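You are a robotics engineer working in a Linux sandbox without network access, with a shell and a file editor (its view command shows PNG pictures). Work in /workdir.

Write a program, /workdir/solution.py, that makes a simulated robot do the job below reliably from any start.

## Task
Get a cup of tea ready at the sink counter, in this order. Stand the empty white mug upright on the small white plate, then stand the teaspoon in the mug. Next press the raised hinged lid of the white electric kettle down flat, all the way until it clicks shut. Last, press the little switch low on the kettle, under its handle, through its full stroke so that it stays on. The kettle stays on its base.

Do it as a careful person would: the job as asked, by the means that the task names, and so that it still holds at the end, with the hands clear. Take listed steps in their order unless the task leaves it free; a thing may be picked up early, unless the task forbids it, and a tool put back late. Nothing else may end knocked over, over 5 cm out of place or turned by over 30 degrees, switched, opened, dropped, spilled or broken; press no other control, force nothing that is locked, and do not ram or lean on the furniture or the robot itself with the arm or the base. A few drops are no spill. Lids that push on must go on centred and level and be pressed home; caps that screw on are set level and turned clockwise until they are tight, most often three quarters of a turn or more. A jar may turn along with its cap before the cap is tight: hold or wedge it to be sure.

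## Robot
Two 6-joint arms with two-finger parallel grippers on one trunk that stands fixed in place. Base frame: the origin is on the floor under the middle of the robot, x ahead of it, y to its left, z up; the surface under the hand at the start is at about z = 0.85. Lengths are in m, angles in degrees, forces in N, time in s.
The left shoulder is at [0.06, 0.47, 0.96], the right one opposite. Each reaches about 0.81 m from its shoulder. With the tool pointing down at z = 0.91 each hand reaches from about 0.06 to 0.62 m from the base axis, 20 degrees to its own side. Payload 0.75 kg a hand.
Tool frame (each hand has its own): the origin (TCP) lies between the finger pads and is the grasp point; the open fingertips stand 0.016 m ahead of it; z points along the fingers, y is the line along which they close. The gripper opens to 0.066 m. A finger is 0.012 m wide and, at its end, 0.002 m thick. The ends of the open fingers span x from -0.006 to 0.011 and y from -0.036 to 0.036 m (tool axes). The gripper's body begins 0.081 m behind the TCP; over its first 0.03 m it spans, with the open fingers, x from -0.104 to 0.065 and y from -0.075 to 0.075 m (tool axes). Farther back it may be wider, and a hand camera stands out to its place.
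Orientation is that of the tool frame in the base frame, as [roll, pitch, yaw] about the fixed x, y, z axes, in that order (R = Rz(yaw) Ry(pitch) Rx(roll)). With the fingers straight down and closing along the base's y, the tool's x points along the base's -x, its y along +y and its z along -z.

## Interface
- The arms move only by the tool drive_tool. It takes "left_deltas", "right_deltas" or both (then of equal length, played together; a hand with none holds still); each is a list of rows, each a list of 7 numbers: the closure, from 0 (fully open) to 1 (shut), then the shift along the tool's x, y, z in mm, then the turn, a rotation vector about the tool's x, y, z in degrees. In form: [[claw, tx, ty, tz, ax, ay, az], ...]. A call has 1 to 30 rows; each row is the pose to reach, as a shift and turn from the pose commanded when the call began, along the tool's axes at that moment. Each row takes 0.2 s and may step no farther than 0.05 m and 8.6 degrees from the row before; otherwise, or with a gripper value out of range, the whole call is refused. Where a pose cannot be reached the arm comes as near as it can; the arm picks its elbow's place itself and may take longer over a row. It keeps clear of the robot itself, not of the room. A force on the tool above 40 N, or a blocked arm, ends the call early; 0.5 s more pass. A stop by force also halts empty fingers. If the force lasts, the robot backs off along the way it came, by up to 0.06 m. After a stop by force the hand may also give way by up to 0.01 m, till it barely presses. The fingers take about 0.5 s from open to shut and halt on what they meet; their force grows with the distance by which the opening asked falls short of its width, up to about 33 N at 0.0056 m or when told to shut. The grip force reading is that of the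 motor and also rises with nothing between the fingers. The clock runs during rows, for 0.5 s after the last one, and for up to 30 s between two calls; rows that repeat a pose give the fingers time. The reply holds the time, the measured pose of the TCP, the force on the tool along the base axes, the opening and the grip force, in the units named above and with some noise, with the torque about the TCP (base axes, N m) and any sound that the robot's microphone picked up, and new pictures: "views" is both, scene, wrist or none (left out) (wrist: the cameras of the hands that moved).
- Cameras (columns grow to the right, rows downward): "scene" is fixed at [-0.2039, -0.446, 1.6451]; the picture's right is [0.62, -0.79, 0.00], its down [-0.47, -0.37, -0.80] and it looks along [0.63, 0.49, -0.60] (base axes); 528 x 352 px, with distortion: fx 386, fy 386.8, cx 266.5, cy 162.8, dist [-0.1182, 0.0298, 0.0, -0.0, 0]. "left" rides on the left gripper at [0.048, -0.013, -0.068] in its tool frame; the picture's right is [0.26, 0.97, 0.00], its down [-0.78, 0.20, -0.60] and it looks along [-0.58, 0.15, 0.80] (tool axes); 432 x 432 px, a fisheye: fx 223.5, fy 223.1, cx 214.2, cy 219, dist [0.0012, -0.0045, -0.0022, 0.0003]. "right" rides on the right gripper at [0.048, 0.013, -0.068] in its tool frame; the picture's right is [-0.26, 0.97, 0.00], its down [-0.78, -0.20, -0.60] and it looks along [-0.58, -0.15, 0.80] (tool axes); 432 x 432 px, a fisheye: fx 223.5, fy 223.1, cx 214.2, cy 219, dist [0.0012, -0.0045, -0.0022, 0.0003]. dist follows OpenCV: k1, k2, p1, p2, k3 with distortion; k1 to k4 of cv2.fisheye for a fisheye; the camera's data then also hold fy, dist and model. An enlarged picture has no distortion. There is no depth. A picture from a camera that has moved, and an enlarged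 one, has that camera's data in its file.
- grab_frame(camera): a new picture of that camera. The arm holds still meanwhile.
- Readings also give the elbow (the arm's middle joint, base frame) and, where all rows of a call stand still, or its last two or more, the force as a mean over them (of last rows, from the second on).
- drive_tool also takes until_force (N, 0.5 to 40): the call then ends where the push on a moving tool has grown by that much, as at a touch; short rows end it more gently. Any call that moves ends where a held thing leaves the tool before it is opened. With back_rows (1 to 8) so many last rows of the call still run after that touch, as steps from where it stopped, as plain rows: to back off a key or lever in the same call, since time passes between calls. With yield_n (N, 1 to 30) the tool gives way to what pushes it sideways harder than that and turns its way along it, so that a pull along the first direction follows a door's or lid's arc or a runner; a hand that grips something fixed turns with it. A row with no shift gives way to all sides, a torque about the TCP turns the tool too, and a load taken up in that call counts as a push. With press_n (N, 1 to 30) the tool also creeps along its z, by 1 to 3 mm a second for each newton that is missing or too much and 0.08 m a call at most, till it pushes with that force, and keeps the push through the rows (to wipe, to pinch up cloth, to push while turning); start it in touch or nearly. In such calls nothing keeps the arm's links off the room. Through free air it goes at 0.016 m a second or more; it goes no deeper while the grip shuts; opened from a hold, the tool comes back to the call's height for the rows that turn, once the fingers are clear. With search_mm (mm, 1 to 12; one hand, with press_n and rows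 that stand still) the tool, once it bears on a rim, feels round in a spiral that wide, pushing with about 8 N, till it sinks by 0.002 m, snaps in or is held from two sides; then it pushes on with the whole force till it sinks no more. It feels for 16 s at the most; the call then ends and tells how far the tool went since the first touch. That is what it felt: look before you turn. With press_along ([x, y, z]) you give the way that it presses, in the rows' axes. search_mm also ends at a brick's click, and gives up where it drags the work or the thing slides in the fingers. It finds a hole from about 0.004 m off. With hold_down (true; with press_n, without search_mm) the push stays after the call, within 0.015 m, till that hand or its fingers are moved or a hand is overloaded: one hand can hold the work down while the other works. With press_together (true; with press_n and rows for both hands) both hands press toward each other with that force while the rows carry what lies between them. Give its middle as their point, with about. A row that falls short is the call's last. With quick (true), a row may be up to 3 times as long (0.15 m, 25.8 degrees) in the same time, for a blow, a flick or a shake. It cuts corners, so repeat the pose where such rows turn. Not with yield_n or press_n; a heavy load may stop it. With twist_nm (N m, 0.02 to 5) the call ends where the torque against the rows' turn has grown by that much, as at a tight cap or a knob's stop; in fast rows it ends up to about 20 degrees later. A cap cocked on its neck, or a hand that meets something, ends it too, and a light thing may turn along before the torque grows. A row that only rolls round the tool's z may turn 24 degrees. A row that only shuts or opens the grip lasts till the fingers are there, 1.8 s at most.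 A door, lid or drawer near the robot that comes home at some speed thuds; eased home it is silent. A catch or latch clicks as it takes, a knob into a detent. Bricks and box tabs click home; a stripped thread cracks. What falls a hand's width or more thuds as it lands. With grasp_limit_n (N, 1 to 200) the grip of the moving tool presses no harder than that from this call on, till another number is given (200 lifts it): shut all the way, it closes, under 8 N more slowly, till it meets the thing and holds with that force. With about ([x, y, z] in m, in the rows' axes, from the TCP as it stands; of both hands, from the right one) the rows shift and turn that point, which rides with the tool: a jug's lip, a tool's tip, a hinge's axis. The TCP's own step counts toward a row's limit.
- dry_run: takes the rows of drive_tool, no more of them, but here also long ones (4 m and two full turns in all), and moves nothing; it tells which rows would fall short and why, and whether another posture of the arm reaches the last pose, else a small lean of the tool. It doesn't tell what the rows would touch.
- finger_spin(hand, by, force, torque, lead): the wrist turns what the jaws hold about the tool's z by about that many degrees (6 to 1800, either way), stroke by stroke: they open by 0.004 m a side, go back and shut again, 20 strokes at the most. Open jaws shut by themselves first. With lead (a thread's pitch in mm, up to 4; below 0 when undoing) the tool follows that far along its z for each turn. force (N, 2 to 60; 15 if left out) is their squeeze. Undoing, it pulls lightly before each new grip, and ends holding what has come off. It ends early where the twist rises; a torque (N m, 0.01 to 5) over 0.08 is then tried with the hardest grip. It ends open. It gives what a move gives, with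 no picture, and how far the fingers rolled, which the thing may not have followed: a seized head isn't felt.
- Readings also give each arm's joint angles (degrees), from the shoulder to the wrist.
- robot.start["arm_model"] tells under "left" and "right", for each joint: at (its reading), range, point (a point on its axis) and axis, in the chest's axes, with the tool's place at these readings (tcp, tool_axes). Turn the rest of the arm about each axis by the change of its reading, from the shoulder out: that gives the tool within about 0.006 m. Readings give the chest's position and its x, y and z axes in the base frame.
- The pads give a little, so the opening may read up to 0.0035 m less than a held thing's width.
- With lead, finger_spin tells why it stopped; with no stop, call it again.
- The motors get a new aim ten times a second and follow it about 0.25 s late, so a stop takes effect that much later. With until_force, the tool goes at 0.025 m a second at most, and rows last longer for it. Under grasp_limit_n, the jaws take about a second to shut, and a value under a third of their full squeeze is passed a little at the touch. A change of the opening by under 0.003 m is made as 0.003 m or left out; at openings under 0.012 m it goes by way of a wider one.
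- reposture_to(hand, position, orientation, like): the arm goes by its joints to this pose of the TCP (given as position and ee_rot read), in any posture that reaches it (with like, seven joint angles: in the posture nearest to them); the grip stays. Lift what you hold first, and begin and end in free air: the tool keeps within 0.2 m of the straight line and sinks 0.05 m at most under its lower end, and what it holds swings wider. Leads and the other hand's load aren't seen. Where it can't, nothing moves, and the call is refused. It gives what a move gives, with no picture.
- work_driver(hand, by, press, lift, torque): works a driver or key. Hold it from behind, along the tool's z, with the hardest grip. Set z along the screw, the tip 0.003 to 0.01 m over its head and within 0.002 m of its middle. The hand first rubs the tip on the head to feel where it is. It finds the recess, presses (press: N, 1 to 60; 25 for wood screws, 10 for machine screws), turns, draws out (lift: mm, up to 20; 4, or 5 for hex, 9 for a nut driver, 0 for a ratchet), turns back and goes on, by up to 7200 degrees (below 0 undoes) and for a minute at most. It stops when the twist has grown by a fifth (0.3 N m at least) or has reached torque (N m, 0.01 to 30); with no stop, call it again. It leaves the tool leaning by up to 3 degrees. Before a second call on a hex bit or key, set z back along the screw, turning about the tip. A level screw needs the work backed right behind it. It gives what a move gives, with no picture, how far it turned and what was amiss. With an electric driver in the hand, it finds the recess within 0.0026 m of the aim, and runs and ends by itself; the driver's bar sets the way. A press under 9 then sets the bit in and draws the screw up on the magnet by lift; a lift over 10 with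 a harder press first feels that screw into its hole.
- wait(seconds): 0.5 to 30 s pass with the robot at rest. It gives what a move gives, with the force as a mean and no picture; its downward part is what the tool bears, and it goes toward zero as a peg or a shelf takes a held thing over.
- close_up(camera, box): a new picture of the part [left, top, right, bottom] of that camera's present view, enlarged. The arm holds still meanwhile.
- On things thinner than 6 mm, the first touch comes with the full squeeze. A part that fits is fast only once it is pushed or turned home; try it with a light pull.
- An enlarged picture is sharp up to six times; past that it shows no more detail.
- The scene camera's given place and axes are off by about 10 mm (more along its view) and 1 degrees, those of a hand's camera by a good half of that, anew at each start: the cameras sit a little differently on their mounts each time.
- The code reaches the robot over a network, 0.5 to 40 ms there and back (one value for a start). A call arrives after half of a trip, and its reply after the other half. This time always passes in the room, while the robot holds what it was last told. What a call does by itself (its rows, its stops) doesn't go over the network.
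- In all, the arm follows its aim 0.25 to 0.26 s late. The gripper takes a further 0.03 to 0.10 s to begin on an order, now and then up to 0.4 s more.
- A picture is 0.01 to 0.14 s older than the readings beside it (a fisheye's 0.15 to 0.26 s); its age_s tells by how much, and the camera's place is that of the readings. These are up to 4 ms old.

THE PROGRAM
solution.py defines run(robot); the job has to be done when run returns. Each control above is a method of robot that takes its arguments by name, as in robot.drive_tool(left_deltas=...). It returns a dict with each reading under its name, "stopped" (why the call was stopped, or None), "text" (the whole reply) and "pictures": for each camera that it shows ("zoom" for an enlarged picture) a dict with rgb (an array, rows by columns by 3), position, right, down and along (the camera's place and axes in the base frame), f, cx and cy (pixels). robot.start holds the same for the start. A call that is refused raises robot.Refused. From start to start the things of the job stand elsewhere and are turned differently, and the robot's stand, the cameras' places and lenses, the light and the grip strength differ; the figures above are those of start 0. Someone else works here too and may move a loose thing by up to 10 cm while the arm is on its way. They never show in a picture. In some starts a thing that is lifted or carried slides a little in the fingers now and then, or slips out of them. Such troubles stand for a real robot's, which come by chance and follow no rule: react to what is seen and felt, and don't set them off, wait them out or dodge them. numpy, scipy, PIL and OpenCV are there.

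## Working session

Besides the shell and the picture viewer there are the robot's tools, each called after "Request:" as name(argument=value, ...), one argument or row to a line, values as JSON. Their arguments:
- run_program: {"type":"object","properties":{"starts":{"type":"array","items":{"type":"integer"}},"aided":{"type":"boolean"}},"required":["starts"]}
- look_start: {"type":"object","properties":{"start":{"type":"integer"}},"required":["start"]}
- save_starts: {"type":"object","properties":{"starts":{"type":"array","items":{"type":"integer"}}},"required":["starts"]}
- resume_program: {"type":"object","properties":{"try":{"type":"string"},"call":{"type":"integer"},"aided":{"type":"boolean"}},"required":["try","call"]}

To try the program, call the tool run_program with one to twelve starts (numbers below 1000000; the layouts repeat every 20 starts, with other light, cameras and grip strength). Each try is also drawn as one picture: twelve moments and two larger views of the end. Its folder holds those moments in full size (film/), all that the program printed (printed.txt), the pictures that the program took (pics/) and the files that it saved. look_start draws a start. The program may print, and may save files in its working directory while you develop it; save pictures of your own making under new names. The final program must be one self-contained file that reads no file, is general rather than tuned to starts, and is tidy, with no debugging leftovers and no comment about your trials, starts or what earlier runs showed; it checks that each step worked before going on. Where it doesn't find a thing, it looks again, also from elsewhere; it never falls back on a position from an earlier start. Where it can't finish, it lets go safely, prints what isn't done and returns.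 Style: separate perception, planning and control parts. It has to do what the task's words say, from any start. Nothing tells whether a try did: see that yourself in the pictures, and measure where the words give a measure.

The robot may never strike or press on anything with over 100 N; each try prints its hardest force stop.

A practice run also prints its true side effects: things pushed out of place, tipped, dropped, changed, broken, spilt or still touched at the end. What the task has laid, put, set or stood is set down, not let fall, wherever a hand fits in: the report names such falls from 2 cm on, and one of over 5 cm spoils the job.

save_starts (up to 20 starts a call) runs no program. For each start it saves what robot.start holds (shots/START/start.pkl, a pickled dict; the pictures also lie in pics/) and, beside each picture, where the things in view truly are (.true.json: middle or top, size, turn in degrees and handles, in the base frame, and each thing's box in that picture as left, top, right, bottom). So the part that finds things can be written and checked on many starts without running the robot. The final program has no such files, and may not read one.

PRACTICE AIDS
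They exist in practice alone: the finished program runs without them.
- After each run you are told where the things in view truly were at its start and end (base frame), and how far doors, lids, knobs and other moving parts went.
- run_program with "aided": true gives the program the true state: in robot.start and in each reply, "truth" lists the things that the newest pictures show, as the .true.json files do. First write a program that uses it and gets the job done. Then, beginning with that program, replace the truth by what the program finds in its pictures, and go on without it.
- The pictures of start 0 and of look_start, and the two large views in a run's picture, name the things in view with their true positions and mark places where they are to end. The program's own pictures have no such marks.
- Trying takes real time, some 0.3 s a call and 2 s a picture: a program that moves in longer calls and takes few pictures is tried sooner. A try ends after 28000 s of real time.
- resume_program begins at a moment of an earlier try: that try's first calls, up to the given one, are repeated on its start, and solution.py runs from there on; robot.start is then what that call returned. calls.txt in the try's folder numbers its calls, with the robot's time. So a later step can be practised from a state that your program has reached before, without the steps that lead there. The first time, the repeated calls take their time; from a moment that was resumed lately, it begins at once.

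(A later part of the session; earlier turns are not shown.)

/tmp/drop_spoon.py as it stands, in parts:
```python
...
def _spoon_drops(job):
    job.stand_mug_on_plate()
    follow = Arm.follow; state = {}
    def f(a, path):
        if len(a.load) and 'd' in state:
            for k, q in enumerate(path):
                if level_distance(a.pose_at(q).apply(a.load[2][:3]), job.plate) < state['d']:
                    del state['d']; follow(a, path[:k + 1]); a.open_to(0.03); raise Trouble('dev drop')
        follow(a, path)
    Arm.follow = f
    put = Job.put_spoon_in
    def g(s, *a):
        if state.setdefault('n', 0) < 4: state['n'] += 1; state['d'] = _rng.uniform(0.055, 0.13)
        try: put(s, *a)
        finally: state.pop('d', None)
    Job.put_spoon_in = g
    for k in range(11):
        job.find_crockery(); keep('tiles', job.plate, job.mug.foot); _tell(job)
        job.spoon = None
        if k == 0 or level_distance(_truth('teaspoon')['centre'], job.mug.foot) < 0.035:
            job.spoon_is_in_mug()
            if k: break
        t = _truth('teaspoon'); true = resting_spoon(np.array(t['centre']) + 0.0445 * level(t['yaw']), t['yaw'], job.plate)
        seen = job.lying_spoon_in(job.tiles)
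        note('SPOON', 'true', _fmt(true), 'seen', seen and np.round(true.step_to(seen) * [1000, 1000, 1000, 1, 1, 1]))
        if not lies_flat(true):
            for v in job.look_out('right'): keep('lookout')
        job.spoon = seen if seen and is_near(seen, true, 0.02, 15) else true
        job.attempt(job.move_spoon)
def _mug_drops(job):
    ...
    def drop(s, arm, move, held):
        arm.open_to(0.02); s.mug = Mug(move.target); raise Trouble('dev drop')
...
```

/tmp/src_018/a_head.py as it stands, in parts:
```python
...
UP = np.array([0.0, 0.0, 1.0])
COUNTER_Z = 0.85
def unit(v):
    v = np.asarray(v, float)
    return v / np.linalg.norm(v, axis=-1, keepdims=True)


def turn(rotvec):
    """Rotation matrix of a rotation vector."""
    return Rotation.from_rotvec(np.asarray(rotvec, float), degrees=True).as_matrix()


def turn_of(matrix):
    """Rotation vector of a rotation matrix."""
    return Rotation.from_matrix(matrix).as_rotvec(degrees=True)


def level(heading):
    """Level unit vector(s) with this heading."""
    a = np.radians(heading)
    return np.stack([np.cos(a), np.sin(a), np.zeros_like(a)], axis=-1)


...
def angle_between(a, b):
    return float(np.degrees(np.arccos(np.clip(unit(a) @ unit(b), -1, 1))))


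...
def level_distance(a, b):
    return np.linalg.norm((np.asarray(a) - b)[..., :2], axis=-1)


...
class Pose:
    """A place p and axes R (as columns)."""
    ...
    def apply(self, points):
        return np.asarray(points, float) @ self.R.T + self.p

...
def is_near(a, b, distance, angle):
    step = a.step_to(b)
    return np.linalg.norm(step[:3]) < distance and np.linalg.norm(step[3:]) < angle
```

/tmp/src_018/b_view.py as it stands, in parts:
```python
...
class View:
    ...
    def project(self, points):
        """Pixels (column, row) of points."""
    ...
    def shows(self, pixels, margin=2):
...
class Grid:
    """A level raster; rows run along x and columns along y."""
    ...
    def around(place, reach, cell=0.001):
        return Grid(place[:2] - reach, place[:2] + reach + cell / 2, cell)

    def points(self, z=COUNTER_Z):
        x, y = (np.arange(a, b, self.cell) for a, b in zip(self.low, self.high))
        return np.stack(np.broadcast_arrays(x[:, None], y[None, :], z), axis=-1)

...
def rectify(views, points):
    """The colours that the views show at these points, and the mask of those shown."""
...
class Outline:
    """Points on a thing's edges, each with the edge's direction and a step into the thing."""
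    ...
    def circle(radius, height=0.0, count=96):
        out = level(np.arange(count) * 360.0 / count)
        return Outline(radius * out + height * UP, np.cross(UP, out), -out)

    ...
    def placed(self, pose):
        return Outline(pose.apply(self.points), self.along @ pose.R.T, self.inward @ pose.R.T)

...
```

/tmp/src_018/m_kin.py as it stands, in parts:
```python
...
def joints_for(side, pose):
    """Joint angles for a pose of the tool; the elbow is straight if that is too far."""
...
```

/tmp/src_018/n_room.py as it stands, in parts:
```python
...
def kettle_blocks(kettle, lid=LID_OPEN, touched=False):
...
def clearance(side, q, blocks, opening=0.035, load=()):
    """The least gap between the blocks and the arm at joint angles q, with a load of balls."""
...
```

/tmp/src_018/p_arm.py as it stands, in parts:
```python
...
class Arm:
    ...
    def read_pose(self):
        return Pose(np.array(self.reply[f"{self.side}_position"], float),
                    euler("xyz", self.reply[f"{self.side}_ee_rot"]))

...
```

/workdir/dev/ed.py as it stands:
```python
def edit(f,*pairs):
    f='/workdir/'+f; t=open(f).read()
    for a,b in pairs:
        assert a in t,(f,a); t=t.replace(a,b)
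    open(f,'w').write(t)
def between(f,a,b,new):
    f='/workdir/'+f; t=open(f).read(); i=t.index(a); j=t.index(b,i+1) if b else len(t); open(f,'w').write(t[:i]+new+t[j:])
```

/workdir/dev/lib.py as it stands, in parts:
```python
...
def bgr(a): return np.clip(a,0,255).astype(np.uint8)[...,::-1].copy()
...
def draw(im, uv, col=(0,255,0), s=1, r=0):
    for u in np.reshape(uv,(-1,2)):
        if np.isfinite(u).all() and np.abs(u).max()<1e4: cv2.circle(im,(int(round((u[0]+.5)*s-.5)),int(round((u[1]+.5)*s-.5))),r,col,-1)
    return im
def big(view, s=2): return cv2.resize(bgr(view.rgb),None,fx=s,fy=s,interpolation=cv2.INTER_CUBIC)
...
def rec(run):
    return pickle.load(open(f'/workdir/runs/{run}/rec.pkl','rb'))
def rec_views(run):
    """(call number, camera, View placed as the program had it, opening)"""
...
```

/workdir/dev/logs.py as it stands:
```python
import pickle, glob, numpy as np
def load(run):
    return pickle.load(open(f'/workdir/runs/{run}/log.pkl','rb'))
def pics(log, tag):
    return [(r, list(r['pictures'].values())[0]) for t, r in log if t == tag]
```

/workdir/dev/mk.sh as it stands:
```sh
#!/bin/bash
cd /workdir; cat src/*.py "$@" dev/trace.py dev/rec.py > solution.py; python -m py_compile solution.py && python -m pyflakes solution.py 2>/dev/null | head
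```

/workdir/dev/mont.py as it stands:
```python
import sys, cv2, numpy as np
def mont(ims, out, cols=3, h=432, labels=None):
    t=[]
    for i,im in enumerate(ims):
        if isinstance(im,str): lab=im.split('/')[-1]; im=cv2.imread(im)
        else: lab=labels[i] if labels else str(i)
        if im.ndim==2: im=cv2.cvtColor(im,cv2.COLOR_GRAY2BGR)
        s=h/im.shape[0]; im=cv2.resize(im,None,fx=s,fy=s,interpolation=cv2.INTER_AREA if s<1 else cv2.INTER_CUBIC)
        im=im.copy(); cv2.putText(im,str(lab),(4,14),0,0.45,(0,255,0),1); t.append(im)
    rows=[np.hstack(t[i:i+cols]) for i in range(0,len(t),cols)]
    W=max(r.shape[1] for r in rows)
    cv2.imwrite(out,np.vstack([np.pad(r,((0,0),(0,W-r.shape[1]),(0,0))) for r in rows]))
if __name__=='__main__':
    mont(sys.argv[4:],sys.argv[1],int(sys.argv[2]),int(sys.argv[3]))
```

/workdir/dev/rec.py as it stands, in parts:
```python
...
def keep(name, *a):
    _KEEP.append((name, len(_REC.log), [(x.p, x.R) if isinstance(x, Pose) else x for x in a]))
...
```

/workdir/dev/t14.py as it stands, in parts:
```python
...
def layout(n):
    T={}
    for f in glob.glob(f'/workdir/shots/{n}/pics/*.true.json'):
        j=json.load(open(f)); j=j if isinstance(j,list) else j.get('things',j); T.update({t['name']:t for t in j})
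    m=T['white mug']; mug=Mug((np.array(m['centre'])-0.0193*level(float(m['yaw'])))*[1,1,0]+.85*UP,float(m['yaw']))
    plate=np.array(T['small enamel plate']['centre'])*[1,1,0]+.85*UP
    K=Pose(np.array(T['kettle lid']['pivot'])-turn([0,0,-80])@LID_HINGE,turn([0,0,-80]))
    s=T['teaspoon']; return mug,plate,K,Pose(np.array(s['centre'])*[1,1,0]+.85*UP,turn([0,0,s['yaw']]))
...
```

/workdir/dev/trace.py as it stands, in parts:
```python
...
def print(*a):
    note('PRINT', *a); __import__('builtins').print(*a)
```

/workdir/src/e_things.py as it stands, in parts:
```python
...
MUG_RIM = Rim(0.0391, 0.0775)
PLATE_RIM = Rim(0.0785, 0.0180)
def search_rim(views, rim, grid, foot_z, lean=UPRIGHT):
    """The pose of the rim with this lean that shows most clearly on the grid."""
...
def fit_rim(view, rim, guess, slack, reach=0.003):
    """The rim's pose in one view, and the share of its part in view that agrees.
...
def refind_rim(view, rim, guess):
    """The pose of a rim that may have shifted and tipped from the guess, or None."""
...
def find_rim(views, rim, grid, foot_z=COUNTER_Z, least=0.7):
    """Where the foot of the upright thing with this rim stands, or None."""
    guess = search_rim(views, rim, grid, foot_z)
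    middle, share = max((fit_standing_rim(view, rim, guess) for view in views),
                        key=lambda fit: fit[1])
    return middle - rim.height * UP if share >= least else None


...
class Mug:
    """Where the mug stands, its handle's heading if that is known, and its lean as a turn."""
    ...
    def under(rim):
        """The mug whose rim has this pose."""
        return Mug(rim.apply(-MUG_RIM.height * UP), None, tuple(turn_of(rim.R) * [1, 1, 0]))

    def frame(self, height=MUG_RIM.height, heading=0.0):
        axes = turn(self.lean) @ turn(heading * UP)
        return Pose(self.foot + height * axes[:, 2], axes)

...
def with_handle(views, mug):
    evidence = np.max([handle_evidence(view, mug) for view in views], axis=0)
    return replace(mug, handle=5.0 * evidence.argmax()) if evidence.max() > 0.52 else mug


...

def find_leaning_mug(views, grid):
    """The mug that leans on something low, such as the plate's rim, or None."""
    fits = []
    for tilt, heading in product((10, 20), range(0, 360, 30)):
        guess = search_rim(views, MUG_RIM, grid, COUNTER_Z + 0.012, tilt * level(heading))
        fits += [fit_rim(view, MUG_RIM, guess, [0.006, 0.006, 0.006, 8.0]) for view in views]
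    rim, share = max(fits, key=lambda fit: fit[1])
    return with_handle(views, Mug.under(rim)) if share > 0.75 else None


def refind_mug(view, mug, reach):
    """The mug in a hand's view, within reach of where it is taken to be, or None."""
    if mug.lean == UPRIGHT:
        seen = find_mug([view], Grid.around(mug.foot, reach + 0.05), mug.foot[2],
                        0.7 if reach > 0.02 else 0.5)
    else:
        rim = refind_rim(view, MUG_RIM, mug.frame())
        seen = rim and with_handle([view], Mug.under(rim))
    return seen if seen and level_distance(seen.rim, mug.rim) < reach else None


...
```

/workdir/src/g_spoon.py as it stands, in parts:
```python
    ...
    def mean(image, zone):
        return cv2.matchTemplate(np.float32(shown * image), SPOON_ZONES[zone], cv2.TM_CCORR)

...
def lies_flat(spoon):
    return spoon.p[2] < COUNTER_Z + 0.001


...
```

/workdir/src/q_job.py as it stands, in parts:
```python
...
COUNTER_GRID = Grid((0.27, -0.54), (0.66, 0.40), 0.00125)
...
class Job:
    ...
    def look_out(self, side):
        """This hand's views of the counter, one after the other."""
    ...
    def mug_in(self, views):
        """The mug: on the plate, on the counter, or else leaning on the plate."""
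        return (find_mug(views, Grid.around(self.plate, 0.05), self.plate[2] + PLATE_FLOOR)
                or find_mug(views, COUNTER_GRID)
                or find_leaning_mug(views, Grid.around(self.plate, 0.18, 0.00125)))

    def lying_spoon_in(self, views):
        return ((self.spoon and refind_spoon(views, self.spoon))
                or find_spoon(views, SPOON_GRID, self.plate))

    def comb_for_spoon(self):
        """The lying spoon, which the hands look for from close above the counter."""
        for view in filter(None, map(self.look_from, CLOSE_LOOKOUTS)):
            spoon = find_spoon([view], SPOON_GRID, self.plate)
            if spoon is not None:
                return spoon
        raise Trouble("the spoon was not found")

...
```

```bash
cd /workdir && cat > dev/t70.py <<'EOF'
exec(open('/workdir/dev/lib.py').read())
run='020_start0'; vs={i:v for i,c,v,o in rec_views(run)}
T=[vs[i] for i in (213,214,215)]; pl=np.array([.3538,-.0969,.85])
ims=[bgr(T[1].rgb),bgr(T[0].rgb)]
for tilt, heading in product((10, 20), range(0, 360, 30)):
    guess = search_rim(T, MUG_RIM, Grid.around(pl,.18,.00125), COUNTER_Z + 0.012, tilt * level(heading))
    fits=[fit_rim(view, MUG_RIM, guess, [0.006, 0.006, 0.006, 8.0]) for view in T]
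    rim,sh=max(fits,key=lambda f:f[1]); print(tilt,heading,guess.p,rim.p,turn_of(rim.R).round(),[round(f[1],2) for f in fits])
    for im,v in zip(ims,(T[1],T[0])):
        if sh>.6: draw(im,v.project(Outline.circle(MUG_RIM.radius,count=30).placed(rim).points),(0,255,0))
h=min(i.shape[0] for i in ims); cv2.imwrite('/workdir/view/a.png',np.hstack([i[:h] for i in ims]))
EOF
rm -f view/a.png; python dev/t70.py
```

```text
10 0 [ 0.487 -0.122  0.94 ] [ 0.479 -0.13   0.932] [-13.  16.  -1.] [np.float64(0.67), np.float64(0.14), np.float64(0.0)]
10 30 [ 0.483 -0.122  0.94 ] [ 0.475 -0.127  0.933] [-11.  20.  -2.] [np.float64(0.69), np.float64(0.19), np.float64(0.0)]
10 60 [ 0.479 -0.123  0.94 ] [ 0.471 -0.127  0.935] [-10.  21.  -2.] [np.float64(0.75), np.float64(0.2), np.float64(0.0)]
10 90 [ 0.476 -0.125  0.94 ] [ 0.47  -0.128  0.936] [-10.  21.  -1.] [np.float64(0.75), np.float64(0.32), np.float64(0.0)]
10 120 [ 0.476 -0.127  0.94 ] [ 0.47  -0.128  0.937] [-11.  21.   0.] [np.float64(0.75), np.float64(0.32), np.float64(0.0)]
10 150 [ 0.487 -0.136  0.94 ] [ 0.484 -0.143  0.936] [-23.  11.  -0.] [np.float64(0.69), np.float64(0.32), np.float64(0.0)]
10 180 [ 0.49  -0.135  0.94 ] [ 0.483 -0.14   0.935] [-20.  12.   1.] [np.float64(0.69), np.float64(0.29), np.float64(0.0)]
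10 210 [ 0.503 -0.138  0.94 ] [ 0.497 -0.143  0.932] [-25.   4.   1.] [np.float64(0.48), np.float64(0.39), np.float64(0.0)]
10 240 [ 0.506 -0.136  0.94 ] [ 0.5   -0.143  0.932] [-23.   1.   2.] [np.float64(0.4), np.float64(0.38), np.float64(0.0)]
10 270 [ 0.51  -0.135  0.94 ] [ 0.504 -0.145  0.932] [-26.  -2.   2.] [np.float64(0.29), np.float64(0.35), np.float64(0.0)]
10 300 [ 0.279 -0.089  0.94 ] [ 0.279 -0.09   0.938] [ 9. -3. -1.] [np.float64(0.19), np.float64(0.42), np.float64(0.15)]
10 330 [ 0.278 -0.089  0.94 ] [ 0.279 -0.09   0.938] [ 9. -3. -0.] [np.float64(0.19), np.float64(0.42), np.float64(0.15)]
20 0 [ 0.279 -0.086  0.94 ] [ 0.281 -0.081  0.933] [27.  4. -1.] [np.float64(0.23), np.float64(0.42), np.float64(0.02)]
20 30 [ 0.477 -0.089  0.94 ] [ 0.475 -0.088  0.94 ] [25. 14.  0.] [np.float64(0.33), np.float64(0.38), np.float64(0.0)]
20 60 [ 0.467 -0.103  0.94 ] [ 0.468 -0.112  0.937] [ 2. 21. -2.] [np.float64(0.35), np.float64(0.35), np.float64(0.0)]
20 90 [ 0.465 -0.118  0.94 ] [ 0.467 -0.127  0.939] [-9. 21. -2.] [np.float64(0.67), np.float64(0.29), np.float64(0.0)]
20 120 [ 0.468 -0.13   0.94 ] [ 0.465 -0.13   0.94 ] [-10.  22.   0.] [np.float64(0.77), np.float64(0.35), np.float64(0.0)]
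20 150 [ 0.279 -0.166  0.94 ] [ 0.277 -0.173  0.939] [-31.  12.  -1.] [np.float64(0.39), np.float64(0.35), np.float64(0.0)]
20 180 [ 0.495 -0.144  0.94 ] [ 0.487 -0.143  0.934] [-24.  10.   2.] [np.float64(0.65), np.float64(0.39), np.float64(0.0)]
20 210 [ 0.503 -0.14   0.94 ] [ 0.498 -0.145  0.933] [-26.   2.   3.] [np.float64(0.46), np.float64(0.39), np.float64(0.0)]
20 240 [ 0.509 -0.136  0.94 ] [ 0.501 -0.143  0.932] [-25.   0.   4.] [np.float64(0.4), np.float64(0.35), np.float64(0.0)]
20 270 [ 0.506 -0.13   0.94 ] [ 0.502 -0.132  0.936] [ -8. -14.   1.] [np.float64(0.31), np.float64(0.15), np.float64(0.0)]
20 300 [ 0.282 -0.086  0.94 ] [ 0.281 -0.087  0.935] [10. -3. -1.] [np.float64(0.17), np.float64(0.43), np.float64(0.17)]
20 330 [ 0.28  -0.086  0.94 ] [ 0.281 -0.085  0.939] [24. -7. -1.] [np.float64(0.19), np.float64(0.36), np.float64(0.17)]
```

View /workdir/view/a.png

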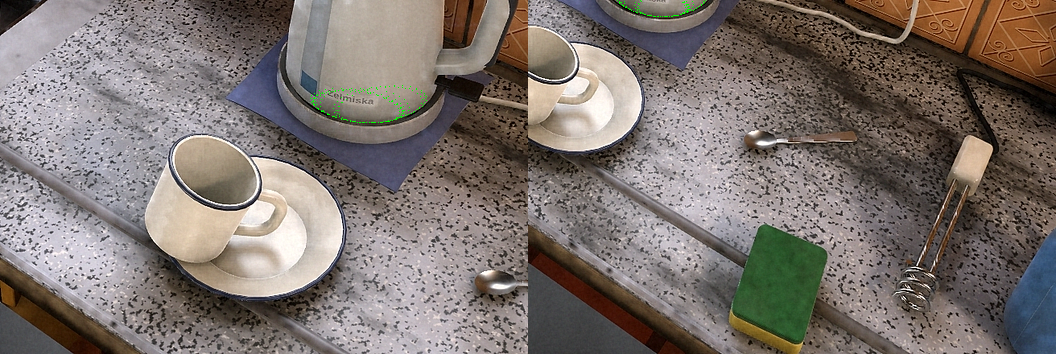

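```bash
cd /workdir && cat > dev/t70.py <<'EOF'
exec(open('/workdir/dev/lib.py').read())
run='020_start0'; vs={i:v for i,c,v,o in rec_views(run)}
T=[vs[i] for i in (213,214,215)]; pl=np.array([.3538,-.0969,.85])
true=Mug(np.array([.316,-.055,.867]),None,tuple(20*level(45))).frame()
rim,sh=fit_rim(T[1],MUG_RIM,true,[0.006, 0.006, 0.006, 8.0]); print(true.p,rim.p,turn_of(rim.R),sh)
rim=refind_rim(T[1],MUG_RIM,true); print(rim and (rim.p,turn_of(rim.R)))
ims=[]
for lean in (20*level(30),20*level(60),10*level(30)):
    g=Grid.around(pl,.18,.00125); print(search_rim(T,MUG_RIM,Grid.around(true.p,.05,.00125),.862,lean).p)
    pts=g.points(.9395); plane=Pose(pts.mean(axis=(0,1)),turn(lean)); c,s=rectify(T,plane.apply(pts-plane.p)); im=bgr(c); cv2.circle(im,(160,130),31,(0,255,0)); ims.append(im)
im=big(T[1],1); draw(im,T[1].project(Outline.circle(MUG_RIM.radius,count=30).placed(true).points),(0,255,0))
cv2.imwrite('/workdir/view/a.png',np.hstack(ims+[im[60:60+len(ims[0]),100:400]]))
EOF
rm -f view/a.png; python dev/t70.py
```

```text
[ 0.335 -0.074  0.94 ] [ 0.338 -0.069  0.93 ] [14.976 12.702  0.283] 0.96875
(array([ 0.338, -0.068,  0.929]), array([15.007, 12.662,  0.292]))
[ 0.332 -0.072  0.94 ]
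[ 0.328 -0.075  0.94 ]
[ 0.333 -0.075  0.94 ]
```

View /workdir/view/a.png

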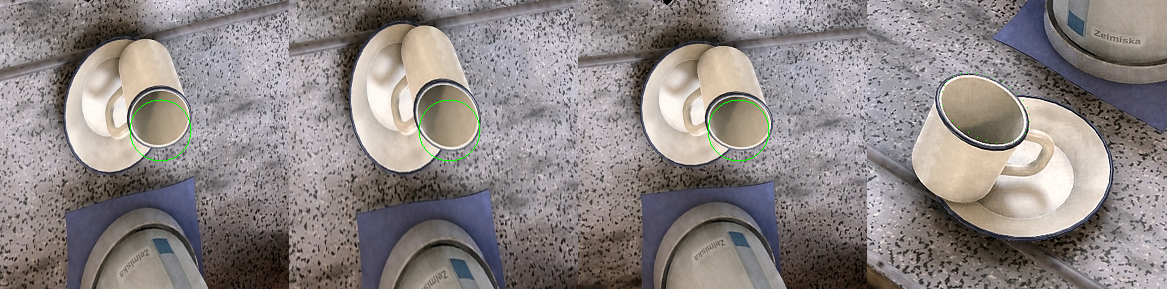

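```bash
cd /workdir && cat > /tmp/e.py <<'EOF'
exec(open('/workdir/dev/ed.py').read())
edit('src/e_things.py',
('''    for tilt, heading in product((10, 20), range(0, 360, 30)):
        guess = search_rim(views, MUG_RIM, grid, COUNTER_Z + 0.012, tilt * level(heading))
''','''    for lean in product(range(-30, 31, 6), range(-30, 31, 6), [0]):
        guess = search_rim(views, MUG_RIM, grid, COUNTER_Z + 0.008, lean)
'''),("if share > 0.75 else None","if share > 0.8 else None"))
EOF
python /tmp/e.py; cat > dev/t70.py <<'EOF'
exec(open('/workdir/dev/lib.py').read())
f=fit_rim; S=[]
def fit_rim(*a):
    o=f(*a); S.append((o[1],o[0].p)); return o
for run,cs in (('020_start0',(215,249)),('020_start3',(136,183,230,275,319)),('017_start950',(157,))):
  vs={i:v for i,c,v,o in rec_views(run)}
  for c in cs:
    T=[vs[i] for i in (c-2,c-1,c)]; pl=find_rim(T,PLATE_RIM,COUNTER_GRID,least=.6); t=time.time(); S.clear()
    m=find_leaning_mug(T,Grid.around(pl,.18,.00125)); near=[s for s,p in S if level_distance(p,m.rim)<.02]; far=[s for s,p in S if level_distance(p,m.rim)>.02]
    print(run,c,m.foot,m.handle,np.round(m.lean),'true %.2f n %d false %.2f'%(max(near),sum(s>.8 for s in near),max(far,default=0)),'%.0fs'%(time.time()-t))
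EOF
python dev/t70.py
```

```text
020_start0 215 [ 0.322 -0.048  0.855] None [15. 13. -0.] true 1.01 n 15 false 0.77 13s
020_start0 249 [ 0.323 -0.048  0.855] None [15. 13. -0.] true 1.01 n 15 false 0.77 13s
020_start3 136 [ 0.332 -0.027  0.854] 315.0 [-3.  5.  0.] true 1.00 n 10 false 0.77 12s
020_start3 183 [ 0.384 -0.084  0.865] 305.0 [31.  9.  0.] true 1.00 n 32 false 0.60 11s
020_start3 230 [0.346 0.045 0.862] 300.0 [16.  3. -0.] true 1.00 n 44 false 0.79 11s
020_start3 275 [ 0.393 -0.092  0.881] None [ 37. -25.  -0.] true 1.02 n 63 false 0.59 11s
020_start3 319 [ 0.316 -0.028  0.86 ] 300.0 [-2. 12.  0.] true 1.00 n 13 false 0.79 12s
017_start950 157 [0.407 0.023 0.888] None [ 26. -42.  -0.] true 1.00 n 63 false 0.77 11s
```

```bash
cd /workdir && cat > /tmp/e.py <<'EOF'
exec(open('/workdir/dev/ed.py').read())
edit('src/e_things.py',
('''    rim, share = max(fits, key=lambda fit: fit[1])
    return with_handle''','''    rim, share = max(fits, key=lambda fit: fit[1] - angle_between(fit[0].R[:, 2], UP) / 300)
    return with_handle'''),
('''    """The mug that leans on something low, such as the plate's rim, or None."""
''','''    """The mug that leans on something low, such as the plate's rim, or None.

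    A rim looks alike in two poses; the more upright one is taken."""
'''),("if share > 0.8 else None","if share > 0.82 else None"))
EOF
python /tmp/e.py; python dev/t70.py; bash dev/mk.sh /tmp/drop_mug.py
```

```text
020_start0 215 [ 0.322 -0.048  0.855] None [15. 13. -0.] true 1.01 n 15 false 0.77 13s
020_start0 249 [ 0.323 -0.048  0.855] None [15. 13. -0.] true 1.01 n 15 false 0.77 13s
020_start3 136 [ 0.332 -0.027  0.854] 315.0 [-3.  5.  0.] true 1.00 n 10 false 0.77 13s
020_start3 183 [ 0.384 -0.084  0.864] 305.0 [30.  8.  0.] true 1.00 n 32 false 0.60 12s
020_start3 230 [0.346 0.045 0.862] 300.0 [16.  3. -0.] true 1.00 n 44 false 0.79 11s
020_start3 275 [ 0.354 -0.102  0.861] 275.0 [23.  7. -0.] true 1.02 n 63 false 0.59 11s
020_start3 319 [ 0.316 -0.027  0.86 ] 300.0 [-2. 12. -0.] true 1.00 n 13 false 0.79 11s
017_start950 157 [0.359 0.026 0.866] 335.0 [24. -1.  0.] true 1.00 n 63 false 0.77 11s
```

Request:
run_program(
  starts=[0,906],
  aided=true,
)

```text
start 0: the program ran to its end; ended at 668 s after 386 calls; force stops 0; side effects: none; picture: runs/021_start0/film.png
truly, at the start (base frame, m): white mug middle [0.47, 0.12, 0.889], turned -60.0 degrees; small enamel plate middle [0.354, -0.099, 0.86], turned -104.0 degrees; teaspoon middle [0.464, -0.325, 0.853], turned 132.0 degrees; grounds mug top [0.461, 0.136, 0.856], turned -60.0 degrees; kettle lid middle [0.593, -0.125, 1.119], turned to 82.0 degrees (shut 0.0, open 82.0); kettle switch middle [0.602, -0.177, 0.889], turned to 0.0 degrees (shut 0.0, open 14.0); water jug middle [0.416, -0.6, 0.925], turned 0.0 degrees; sponge middle [0.281, -0.379, 0.87]; sink tap middle [0.603, 0.46, 1.053], turned to 0.0 degrees (shut 0.0, open 120.0); immersion heater middle [0.448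, -0.48, 0.867], turned 180.0 degrees; coffee bean jar lid middle [0.26, -0.76, 0.964], turned -90.0 degrees; coffee bean jar middle [0.26, -0.76, 0.909], turned -90.0 degrees; sink blind winder middle [0.652, -0.426, 1.344], turned to 0.0 degrees (shut 0.0, open 1440.0); immersion heater plug middle [0.688, -0.55, 1.0], turned -90.0 degrees; kettle base plug middle [0.688, -0.36, 1.0], turned -90.0 degrees; immersion heater switch middle [0.67, -0.66, 0.993], turned to -0.0 degrees (shut 0.0, open 55.0)
truly, at the end (base frame, m): white mug middle [0.376, 0.005, 0.902], turned -48.0 degrees; small enamel plate middle [0.356, -0.098, 0.859], turned -103.0 degrees; teaspoon middle [0.464, -0.325, 0.853], turned 132.0 degrees; grounds mug top [0.362, 0.007, 0.867], turned -48.0 degrees; kettle lid middle [0.593, -0.125, 1.119], turned to 82.0 degrees (shut 0.0, open 82.0); kettle switch middle [0.602, -0.177, 0.889], turned to 0.0 degrees (shut 0.0, open 14.0); water jug middle [0.416, -0.6, 0.925], turned 0.0 degrees; sponge middle [0.281, -0.379, 0.87]; sink tap middle [0.603, 0.46, 1.053], turned to 0.0 degrees (shut 0.0, open 120.0); immersion heater middle [0.448, -0.48, 0.867], turned 180.0 degrees; coffee bean jar lid middle [0.26, -0.76, 0.964], turned -90.0 degrees; coffee bean jar middle [0.26, -0.76, 0.909], turned -90.0 degrees; sink blind winder middle [0.652, -0.426, 1.344], turned to 0.0 degrees (shut 0.0, open 1440.0); immersion heater plug middle [0.688, -0.55, 1.0], turned -90.0 degrees; kettle base plug middle [0.688, -0.36, 1.0], turned -90.0 degrees; immersion heater switch middle [0.67, -0.66, 0.993], turned to -0.0 degrees (shut 0.0, open 55.0)
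truly, parts that move: kettle lid turns from 0 (shut) to 82 (open) degrees: 82 at the start, 82 to 82 on the way, 82 at the end; kettle switch turns from 0 (shut) to 14 (open) degrees: 0 at the start, 0 to 0 on the way, 0 at the end; sink tap turns from 0 (shut) to 120 (open) degrees: 0 at the start, 0 to 0 on the way, 0 at the end; sink blind winder turns from 0 (shut) to 1440 (open) degrees: 0 at the start, 0 to 0 on the way, 0 at the end; immersion heater switch turns from 0 (shut) to 55 (open) degrees: -0 at the start, -0 to -0 on the way, -0 at the end
Beginning this step again, because dev drop.
Beginning this step again, because dev drop.
Beginning this step again, because dev drop.
Beginning this step again, because dev drop.
Beginning this step again, because dev drop.
Beginning this step again, because the mug is not where it was.
ended: the mug was not found

start 906: the program ran to its end; ended at 604 s after 411 calls; force stops 0; side effects: none; picture: runs/021_start906/film.png
truly, at the start (base frame, m): white mug middle [0.458, 0.108, 0.889], turned -139.0 degrees; small enamel plate middle [0.354, -0.073, 0.86], turned 14.0 degrees; teaspoon middle [0.382, -0.262, 0.853], turned 5.0 degrees; grounds mug top [0.472, 0.12, 0.856], turned -139.0 degrees; kettle lid middle [0.593, -0.125, 1.119], turned to 82.0 degrees (shut 0.0, open 82.0); kettle switch middle [0.602, -0.177, 0.889], turned to 0.0 degrees (shut 0.0, open 14.0); water jug middle [0.416, -0.6, 0.925], turned 0.0 degrees; sponge middle [0.281, -0.379, 0.87]; sink tap middle [0.603, 0.46, 1.053], turned to 0.0 degrees (shut 0.0, open 120.0); immersion heater middle [0.448, -0.48, 0.867], turned 180.0 degrees; coffee bean jar lid middle [0.26, -0.76, 0.964], turned -90.0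 degrees; coffee bean jar middle [0.26, -0.76, 0.909], turned -90.0 degrees; sink blind winder middle [0.652, -0.426, 1.344], turned to 0.0 degrees (shut 0.0, open 1440.0); immersion heater plug middle [0.688, -0.55, 1.0], turned -90.0 degrees; kettle base plug middle [0.688, -0.36, 1.0], turned -90.0 degrees; immersion heater switch middle [0.67, -0.66, 0.993], turned to -0.0 degrees (shut 0.0, open 55.0)
truly, at the end (base frame, m): white mug middle [0.347, -0.087, 0.894], turned -107.0 degrees; small enamel plate middle [0.353, -0.069, 0.86], turned 18.0 degrees; teaspoon middle [0.382, -0.262, 0.853], turned 5.0 degrees; grounds mug top [0.353, -0.069, 0.861], turned -107.0 degrees; kettle lid middle [0.593, -0.124, 1.119], turned to 81.8 degrees (shut 0.0, open 82.0); kettle switch middle [0.602, -0.177, 0.889], turned to 0.0 degrees (shut 0.0, open 14.0); water jug middle [0.416, -0.6, 0.925], turned 0.0 degrees; sponge middle [0.281, -0.379, 0.87]; sink tap middle [0.603, 0.46, 1.053], turned to 0.0 degrees (shut 0.0, open 120.0); immersion heater middle [0.448, -0.48, 0.867], turned 180.0 degrees; coffee bean jar lid middle [0.26, -0.76, 0.964], turned -90.0 degrees; sink blind winder middle [0.652, -0.426, 1.344], turned to 0.0 degrees (shut 0.0, open 1440.0); coffee bean jar middle [0.26, -0.76, 0.909], turned -90.0 degrees; immersion heater plug middle [0.688, -0.55, 1.0], turned -90.0 degrees; kettle base plug middle [0.688, -0.36, 1.0], turned -90.0 degrees; immersion heater switch middle [0.67, -0.66, 0.993], turned to -0.0 degrees (shut 0.0, open 55.0)
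truly, parts that move: kettle lid turns from 0 (shut) to 82 (open) degrees: 82 at the start, 81.8 to 82 on the way, 81.8 at the end; kettle switch turns from 0 (shut) to 14 (open) degrees: 0 at the start, 0 to 0 on the way, 0 at the end; sink tap turns from 0 (shut) to 120 (open) degrees: 0 at the start, 0 to 0 on the way, 0 at the end; sink blind winder turns from 0 (shut) to 1440 (open) degrees: 0 at the start, 0 to 0 on the way, 0 at the end; immersion heater switch turns from 0 (shut) to 55 (open) degrees: -0 at the start, -0 to -0 on the way, -0 at the end
Beginning this step again, because dev drop.
Beginning this step again, because dev drop.
Beginning this step again, because dev drop.
Beginning this step again, because dev drop.
Beginning this step again, because dev drop.
```

```bash
cd /workdir; for s in 0 906; do echo == $s; grep -E "TRUTH white|leaning|PRINT| to " runs/021_start$s/notes.txt | cut -c1-170; done; n=$(grep -n "PRINT Beg.*dev drop" runs/021_start0/notes.txt | sed -n 5p | cut -d: -f1); tail -n +$n runs/021_start0/notes.txt | cut -c1-170 | head -40
```

```text
== 0
[91] to Move right tilt 18 y+1 top 32 39 m0.88 [-31.3, 59.2, 0.0]
[135] PRINT Beginning this step again, because dev drop.
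[145] find_leaning_mug Mug[329.3, -47.4, 862.1] None [16.  8. -0.]
[145] TRUTH white mug [0.342, -0.075, 0.896] -62.0 19 [0.84, 0.952]
[145] to Move right tilt 18 y-1 top 77 80 m0.88 [-46.7, 48.0, 0.0]
[182] PRINT Beginning this step again, because dev drop.
[191] find_leaning_mug Mug[331.8, -55.3, 852.8] None [12.  9.  0.]
[191] TRUTH white mug [0.34, -0.084, 0.896] -62.0 15 [0.841, 0.951]
[191] to Move right tilt 18 y+1 top 87 86 m0.86 [-6.7, 56.0, 0.0]
[228] PRINT Beginning this step again, because dev drop.
[237] find_leaning_mug Mug[342.3, -34.3, 862.9] None [19.  5.  0.]
[237] TRUTH white mug [0.354, -0.063, 0.896] -59.0 20 [0.837, 0.956]
[237] to Move right tilt 18 y-1 top 77 75 m0.88 [-2.4, 38.9, 0.0]
[274] PRINT Beginning this step again, because dev drop.
[283] TRUTH white mug [0.368, -0.088, 0.895] -62.0 5 [0.851, 0.939]
[283] to Move right tilt 18 y+1 top 33 38 m0.88 [-0.3, 97.8, 0.0]
[325] PRINT Beginning this step again, because dev drop.
[335] find_leaning_mug None
[339] find_leaning_mug None
[342] find_leaning_mug None
[351] find_leaning_mug Mug[316.8, -162.3, 875.5] None [15.  2.  0.]
[351] TRUTH white mug [0.376, 0.005, 0.902] -48.0 20 [0.842, 0.961]
[356] PRINT Beginning this step again, because the mug is not where it was.
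[365] find_leaning_mug None
[369] find_leaning_mug None
[372] find_leaning_mug None
[381] find_leaning_mug None
[384] find_leaning_mug None
[386] PRINT ended: the mug was not found
== 906
[88] to Move right tilt 18 y+1 top 33 37 m0.88 [-5.0, 48.3, 0.0]
[130] PRINT Beginning this step again, because dev drop.
[140] find_leaning_mug Mug[359.6, -14.9, 863.0] 220.0 [16. -2.  0.]
[140] TRUTH white mug [0.345, -0.036, 0.898] -142.0 17 [0.84, 0.955]
[140] to Move right tilt 18 y+1 top 37 40 m0.88 [-47.8, 32.8, 0.0]
[181] PRINT Beginning this step again, because dev drop.
[191] find_leaning_mug Mug[318.0, -28.6, 861.1] 235.0 [13. 10. -0.]
[191] TRUTH white mug [0.314, -0.053, 0.9] -126.0 17 [0.848, 0.953]
[191] to Move right tilt 18 y-1 top 80 76 m0.88 [6.4, 39.0, 0.0]
[231] PRINT Beginning this step again, because dev drop.
[240] TRUTH white mug [0.348, -0.058, 0.896] -128.0 10 [0.846, 0.946]
[240] to Move right tilt 18 y+1 top 35 22 m0.88 [54.3, -83.6, 0.0]
[281] PRINT Beginning this step again, because dev drop.
[291] TRUTH white mug [0.424, -0.158, 0.889] -138.0 0 [0.85, 0.928]
[291] to Move right tilt 18 y+1 top 21 40 m0.88 [-27.4, 54.1, 0.0]
[333] PRINT Beginning this step again, because dev drop.
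[343] find_leaning_mug Mug[318.7, -14.0, 866.7] 255.0 [20. 11.  0.]
[343] TRUTH white mug [0.323, -0.044, 0.898] -104.0 23 [0.835, 0.961]
[408] TRUTH white mug [0.347, -0.087, 0.894] -107.0 0 [0.855, 0.933]
[325] PRINT Beginning this step again, because dev drop.
[325] > let_go
[335]   rim plate [353.8, -97.1, 850.0] [0.99, 0.92, 0.4]
[335]   rim mug  [0.19, 0.16, 0.31]
[335] find_mug None
[335]   rim mug  [0.0, 0.0, 0.11]
[335] find_mug None
[335] find_leaning_mug None
[339]   sight l 401 [7, -6, 4, 0, 1, -1] tip [341, 216, 1036] open 65.6
[339]   rim mug  [0.0]
[339] find_mug None
[339]   rim mug  [0.26]
[339] find_mug None
[339] find_leaning_mug None
[342]   sight l 316 [0, 1, 2, 0, 0, 0] tip [296, 52, 1032] open 65.6
[342]   rim mug  [0.32]
[342] find_mug None
[342]   rim mug  [0.31]
[342] find_mug None
[342] find_leaning_mug None
[351]   sight r 567 [2, 8, 3, 0, 0, 0] tip [336, -343, 1034] open 66.0
[351]   rim mug  [0.27]
[351] find_mug None
[351]   rim mug  [0.21]
[351] find_mug None
[351] find_leaning_mug Mug[316.8, -162.3, 875.5] None [15.  2.  0.]
[351] TRUTH white mug [0.376, 0.005, 0.902] -48.0 20 [0.842, 0.961]
[351] TRUTH small enamel plate [0.356, -0.098, 0.859] -103.0 0 [0.85, 0.869]
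[351] > stand_mug_on_plate
[351] plan_mug_onto_plate Move right tilt 18 y-1 top 70 72 m0.88
[356]   sight r 354 [0, -6, -2, 0, -1, 0] tip [354, -187, 1022] open 66.0
[356] held None moved None 0.14 19
[356] PRINT Beginning this step again, because the mug is not where it was.
[356] > let_go
[365]   rim plate [353.8, -97.1, 850.0] [0.99, 0.92, 0.38]
[365]   rim mug  [0.22, 0.16, 0.31]
[365] find_mug None
[365]   rim mug  [0.0, 0.0, 0.08]
[365] find_mug None
[365] find_leaning_mug None
```

```bash
cd /workdir && cat > dev/t71.py <<'EOF'
exec(open('/workdir/dev/lib.py').read())
run='021_start0'; vs={i:v for i,c,v,o in rec_views(run)}
T=[vs[i] for i in (333,334,335)]; pl=np.array([.3538,-.0969,.85])
true=Mug(np.array([.362,.005,.862]),None,tuple(20*level(175))).frame()
ims=[]
for v in (T[1],T[2],vs[339],vs[342]):
    rim,sh=fit_rim(v,MUG_RIM,true,[0.006, 0.006, 0.006, 8.0]); print(true.p,rim.p,turn_of(rim.R),sh)
    r2=refind_rim(v,MUG_RIM,true); print('   ',r2 and (r2.p,turn_of(r2.R),fit_rim(v,MUG_RIM,r2,[.006,.006,.006,8.])[1]))
    im=big(v,1); draw(im,v.project(Outline.circle(MUG_RIM.radius,count=30).placed(r2 or rim).points),(0,255,0)); ims.append(cv2.copyMakeBorder(im,0,440-im.shape[0],0,540-im.shape[1],0))
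cv2.imwrite('/workdir/view/a.png',np.vstack([np.hstack(ims[:2]),np.hstack(ims[2:])]))
EOF
rm -f view/a.png; python dev/t71.py
```

```text
[0.364 0.031 0.935] [0.374 0.038 0.922] [-18.828   3.827   0.383] 1.0
    (array([0.375, 0.039, 0.921]), array([-18.78,   3.75,   0.37]), np.float64(1.0))
[0.364 0.031 0.935] [0.373 0.038 0.923] [-19.051   3.822   0.379] 0.96875
    (array([0.374, 0.038, 0.922]), array([-18.964,   3.754,   0.368]), np.float64(0.9583333333333334))
[0.364 0.031 0.935] [0.364 0.031 0.935] [-19.924   1.743   0.   ] 0.0
    None
[0.364 0.031 0.935] [0.366 0.031 0.933] [-20.217   3.474   0.299] 0.84375
    (array([0.366, 0.031, 0.933]), array([-19.986,   3.313,   0.275]), np.float64(0.84375))
```

View /workdir/view/a.png

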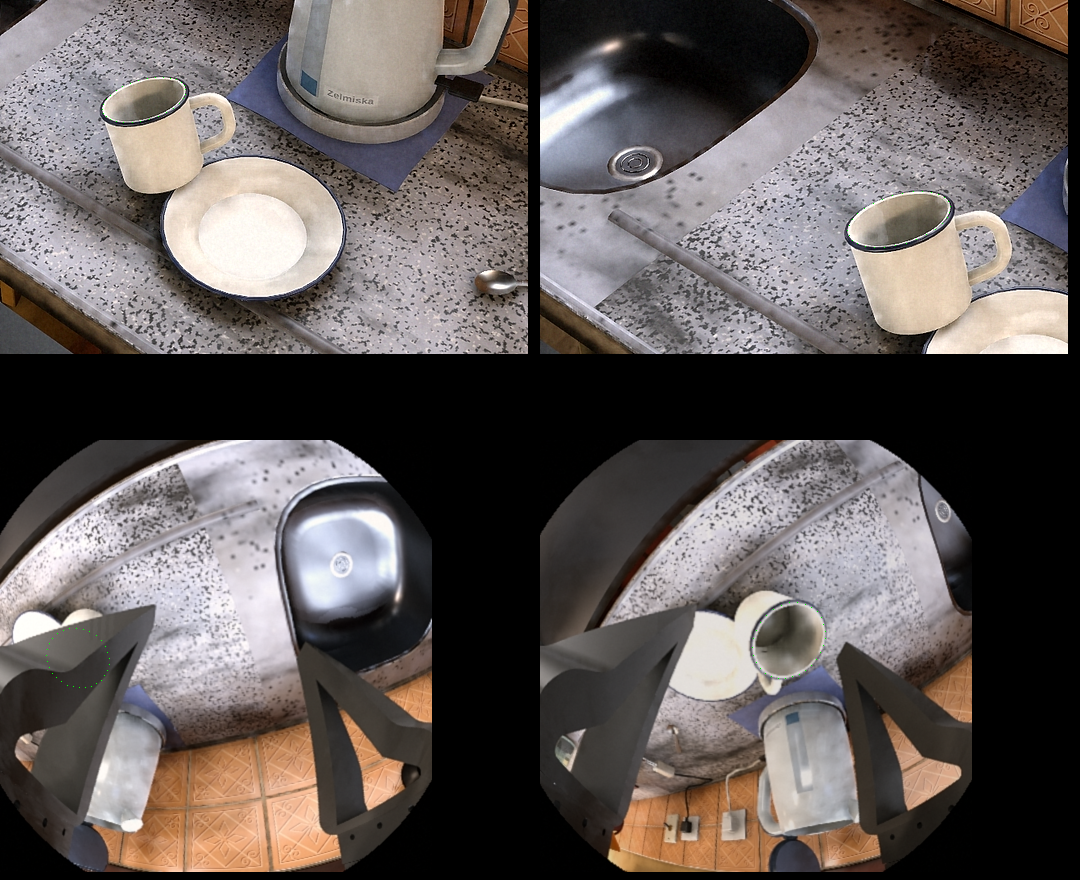

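```bash
cd /workdir && cat > /tmp/e.py <<'EOF'
exec(open('/workdir/dev/ed.py').read())
between('src/e_things.py','def find_leaning_mug','def refind_mug','''def find_leaning_mug(views, plate):
    """The mug that leans on the plate's rim, towards the middle or away from it, or None.

    A rim looks alike in two poses; the more upright one is taken."""
    fits = []
    for x, y, out in product(range(-27, 28, 6), range(-27, 28, 6), (-0.03, 0.125)):
        grid = Grid.around(plate + out * unit([y, -x, 0]), 0.11, 0.00125)
        guess = search_rim(views, MUG_RIM, grid, COUNTER_Z + 0.008, (x, y, 0))
        fits += [fit_rim(view, MUG_RIM, guess, [0.006, 0.006, 0.006, 8.0]) for view in views
                 if view.shows(view.project(guess.p))]
    rim, share = max(fits, key=lambda fit: fit[1] - angle_between(fit[0].R[:, 2], UP) / 300,
                     default=(None, 0.0))
    return with_handle(views, Mug.under(rim)) if share > 0.82 else None


''')
edit('src/q_job.py',("find_leaning_mug(views, Grid.around(self.plate, 0.18, 0.00125))","find_leaning_mug(views, self.plate)"))
EOF
python /tmp/e.py; cat > dev/t70.py <<'EOF'
exec(open('/workdir/dev/lib.py').read())
f=fit_rim; S=[]
def fit_rim(*a):
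    o=f(*a); S.append((o[1],o[0].p)); return o
for run,cs in (('020_start0',(215,)),('020_start3',(136,183,230,275,319)),('017_start950',(157,)),('021_start0',(145,191,237,335)),('021_start906',(140,191,343)))[int(sys.argv[1])::2]:
  vs={i:v for i,c,v,o in rec_views(run)}
  for c in cs:
    T=[vs[i] for i in (c-2,c-1,c)]; pl=find_rim(T,PLATE_RIM,COUNTER_GRID,least=.6); t=time.time(); S.clear()
    m=find_leaning_mug(T,pl); near=[s for s,p in S if level_distance(p,m.rim)<.02]; far=[s for s,p in S if level_distance(p,m.rim)>.02]
    print(run,c,m.foot,m.handle,np.round(m.lean),'true %.2f n %d false %.2f'%(max(near),sum(s>.8 for s in near),max(far,default=0)),'%.0fs'%(time.time()-t))
EOF
(OMP_NUM_THREADS=1 python dev/t70.py 0 & OMP_NUM_THREADS=1 python dev/t70.py 1; wait)
```

```text
020_start0 215 [ 0.322 -0.048  0.855] None [15. 12.  0.] true 1.01 n 18 false 0.69 12s
017_start950 157 [0.359 0.026 0.866] 335.0 [24. -2.  0.] true 1.00 n 92 false 0.60 13s
021_start906 140 [ 0.36  -0.015  0.863] 220.0 [16. -2. -0.] true 1.00 n 57 false 0.60 12s
021_start906 191 [ 0.318 -0.029  0.862] 235.0 [13. 10. -0.] true 1.00 n 30 false 0.60 11s
021_start906 343 [ 0.319 -0.014  0.866] 255.0 [20. 11.  0.] true 1.00 n 12 false 0.59 10s
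020_start3 136 [ 0.332 -0.027  0.853] 315.0 [-3.  5.  0.] true 1.00 n 10 false 0.55 13s
020_start3 183 [ 0.383 -0.085  0.865] 305.0 [31.  8.  0.] true 1.00 n 14 false 0.54 11s
020_start3 230 [0.346 0.045 0.861] 300.0 [16.  3.  0.] true 1.00 n 52 false 0.57 11s
020_start3 275 [ 0.354 -0.102  0.861] 275.0 [23.  7. -0.] true 1.00 n 44 false 0.57 11s
020_start3 319 [ 0.316 -0.027  0.859] 300.0 [-2. 12. -0.] true 1.00 n 20 false 0.59 11s
021_start0 145 [ 0.335 -0.044  0.855] None [16.  8.  0.] true 1.00 n 23 false 0.71 12s
021_start0 191 [ 0.33  -0.057  0.855] None [11.  9.  0.] true 1.00 n 33 false 0.69 13s
021_start0 237 [ 0.344 -0.033  0.861] None [19.  5. -0.] true 1.00 n 33 false 0.67 13s
021_start0 335 [0.369 0.014 0.849] 305.0 [-19.   4.   0.] true 1.00 n 10 false 0.73 14s
```

```bash
cd /workdir && cat > dev/t72.py <<'EOF'
exec(open('/workdir/dev/t14.py').read().split("if __name__")[0])
run=sys.argv[1]; n=int(run.split('start')[1]); mug,plate,K,P=layout(n%20); s,log,keeps=rec(run); B=kettle_blocks(K); prev={}; out=[]
for i,(nm,kw,r) in enumerate(log,1):
    for t in r.get('truth') or []:
        if t['name']=='kettle lid':
            a=[v for k,v in t.items() if 'turn' in k or 'angle' in k or k=='at']
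            if a!=prev.get('lid'): print(i,'lid',a); prev['lid']=a
    if nm!='drive_tool': continue
    h='left' if 'left_deltas' in kw else 'right'; q=joints_for(h,read_pose(r,h))
    if h in prev:
        c=[min(clearance(h,x,[b],r[h+'_gripper_width']) for x in np.linspace(prev[h],q,8)) for b in B]; out.append((round(min(c),3),i,h[0],int(np.argmin(c))))
    prev[h]=q
print(sorted(out)[:10])
EOF
python dev/t72.py 021_start906
```

```text
1 lid []
[(np.float64(0.046), 230, 'r', 1), (np.float64(0.046), 231, 'r', 1), (np.float64(0.046), 232, 'r', 1), (np.float64(0.047), 302, 'r', 1), (np.float64(0.048), 303, 'r', 1), (np.float64(0.049), 304, 'r', 1), (np.float64(0.049), 306, 'r', 1), (np.float64(0.049), 307, 'r', 1), (np.float64(0.049), 319, 'r', 1), (np.float64(0.049), 320, 'r', 1)]
```

```bash
cd /workdir && cat > /tmp/e.py <<'EOF'
exec(open('/workdir/dev/ed.py').read())
edit('dev/drop.py',("seen = job.lying_spoon_in(job.tiles)","seen = job.lying_spoon_in(job.tiles) or job.comb_for_spoon()"),
("""        if not lies_flat(true):
            for v in job.look_out('right'): keep('lookout')
        job.spoon = seen if seen and is_near(seen, true, 0.02, 15) else true
""","        job.spoon = seen\n"))
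EOF
python /tmp/e.py; sed "s/'MODE'/'spoon'/" dev/drop.py > /tmp/drop_spoon.py; bash dev/mk.sh /tmp/drop_spoon.py
```

```text
(no output)
```

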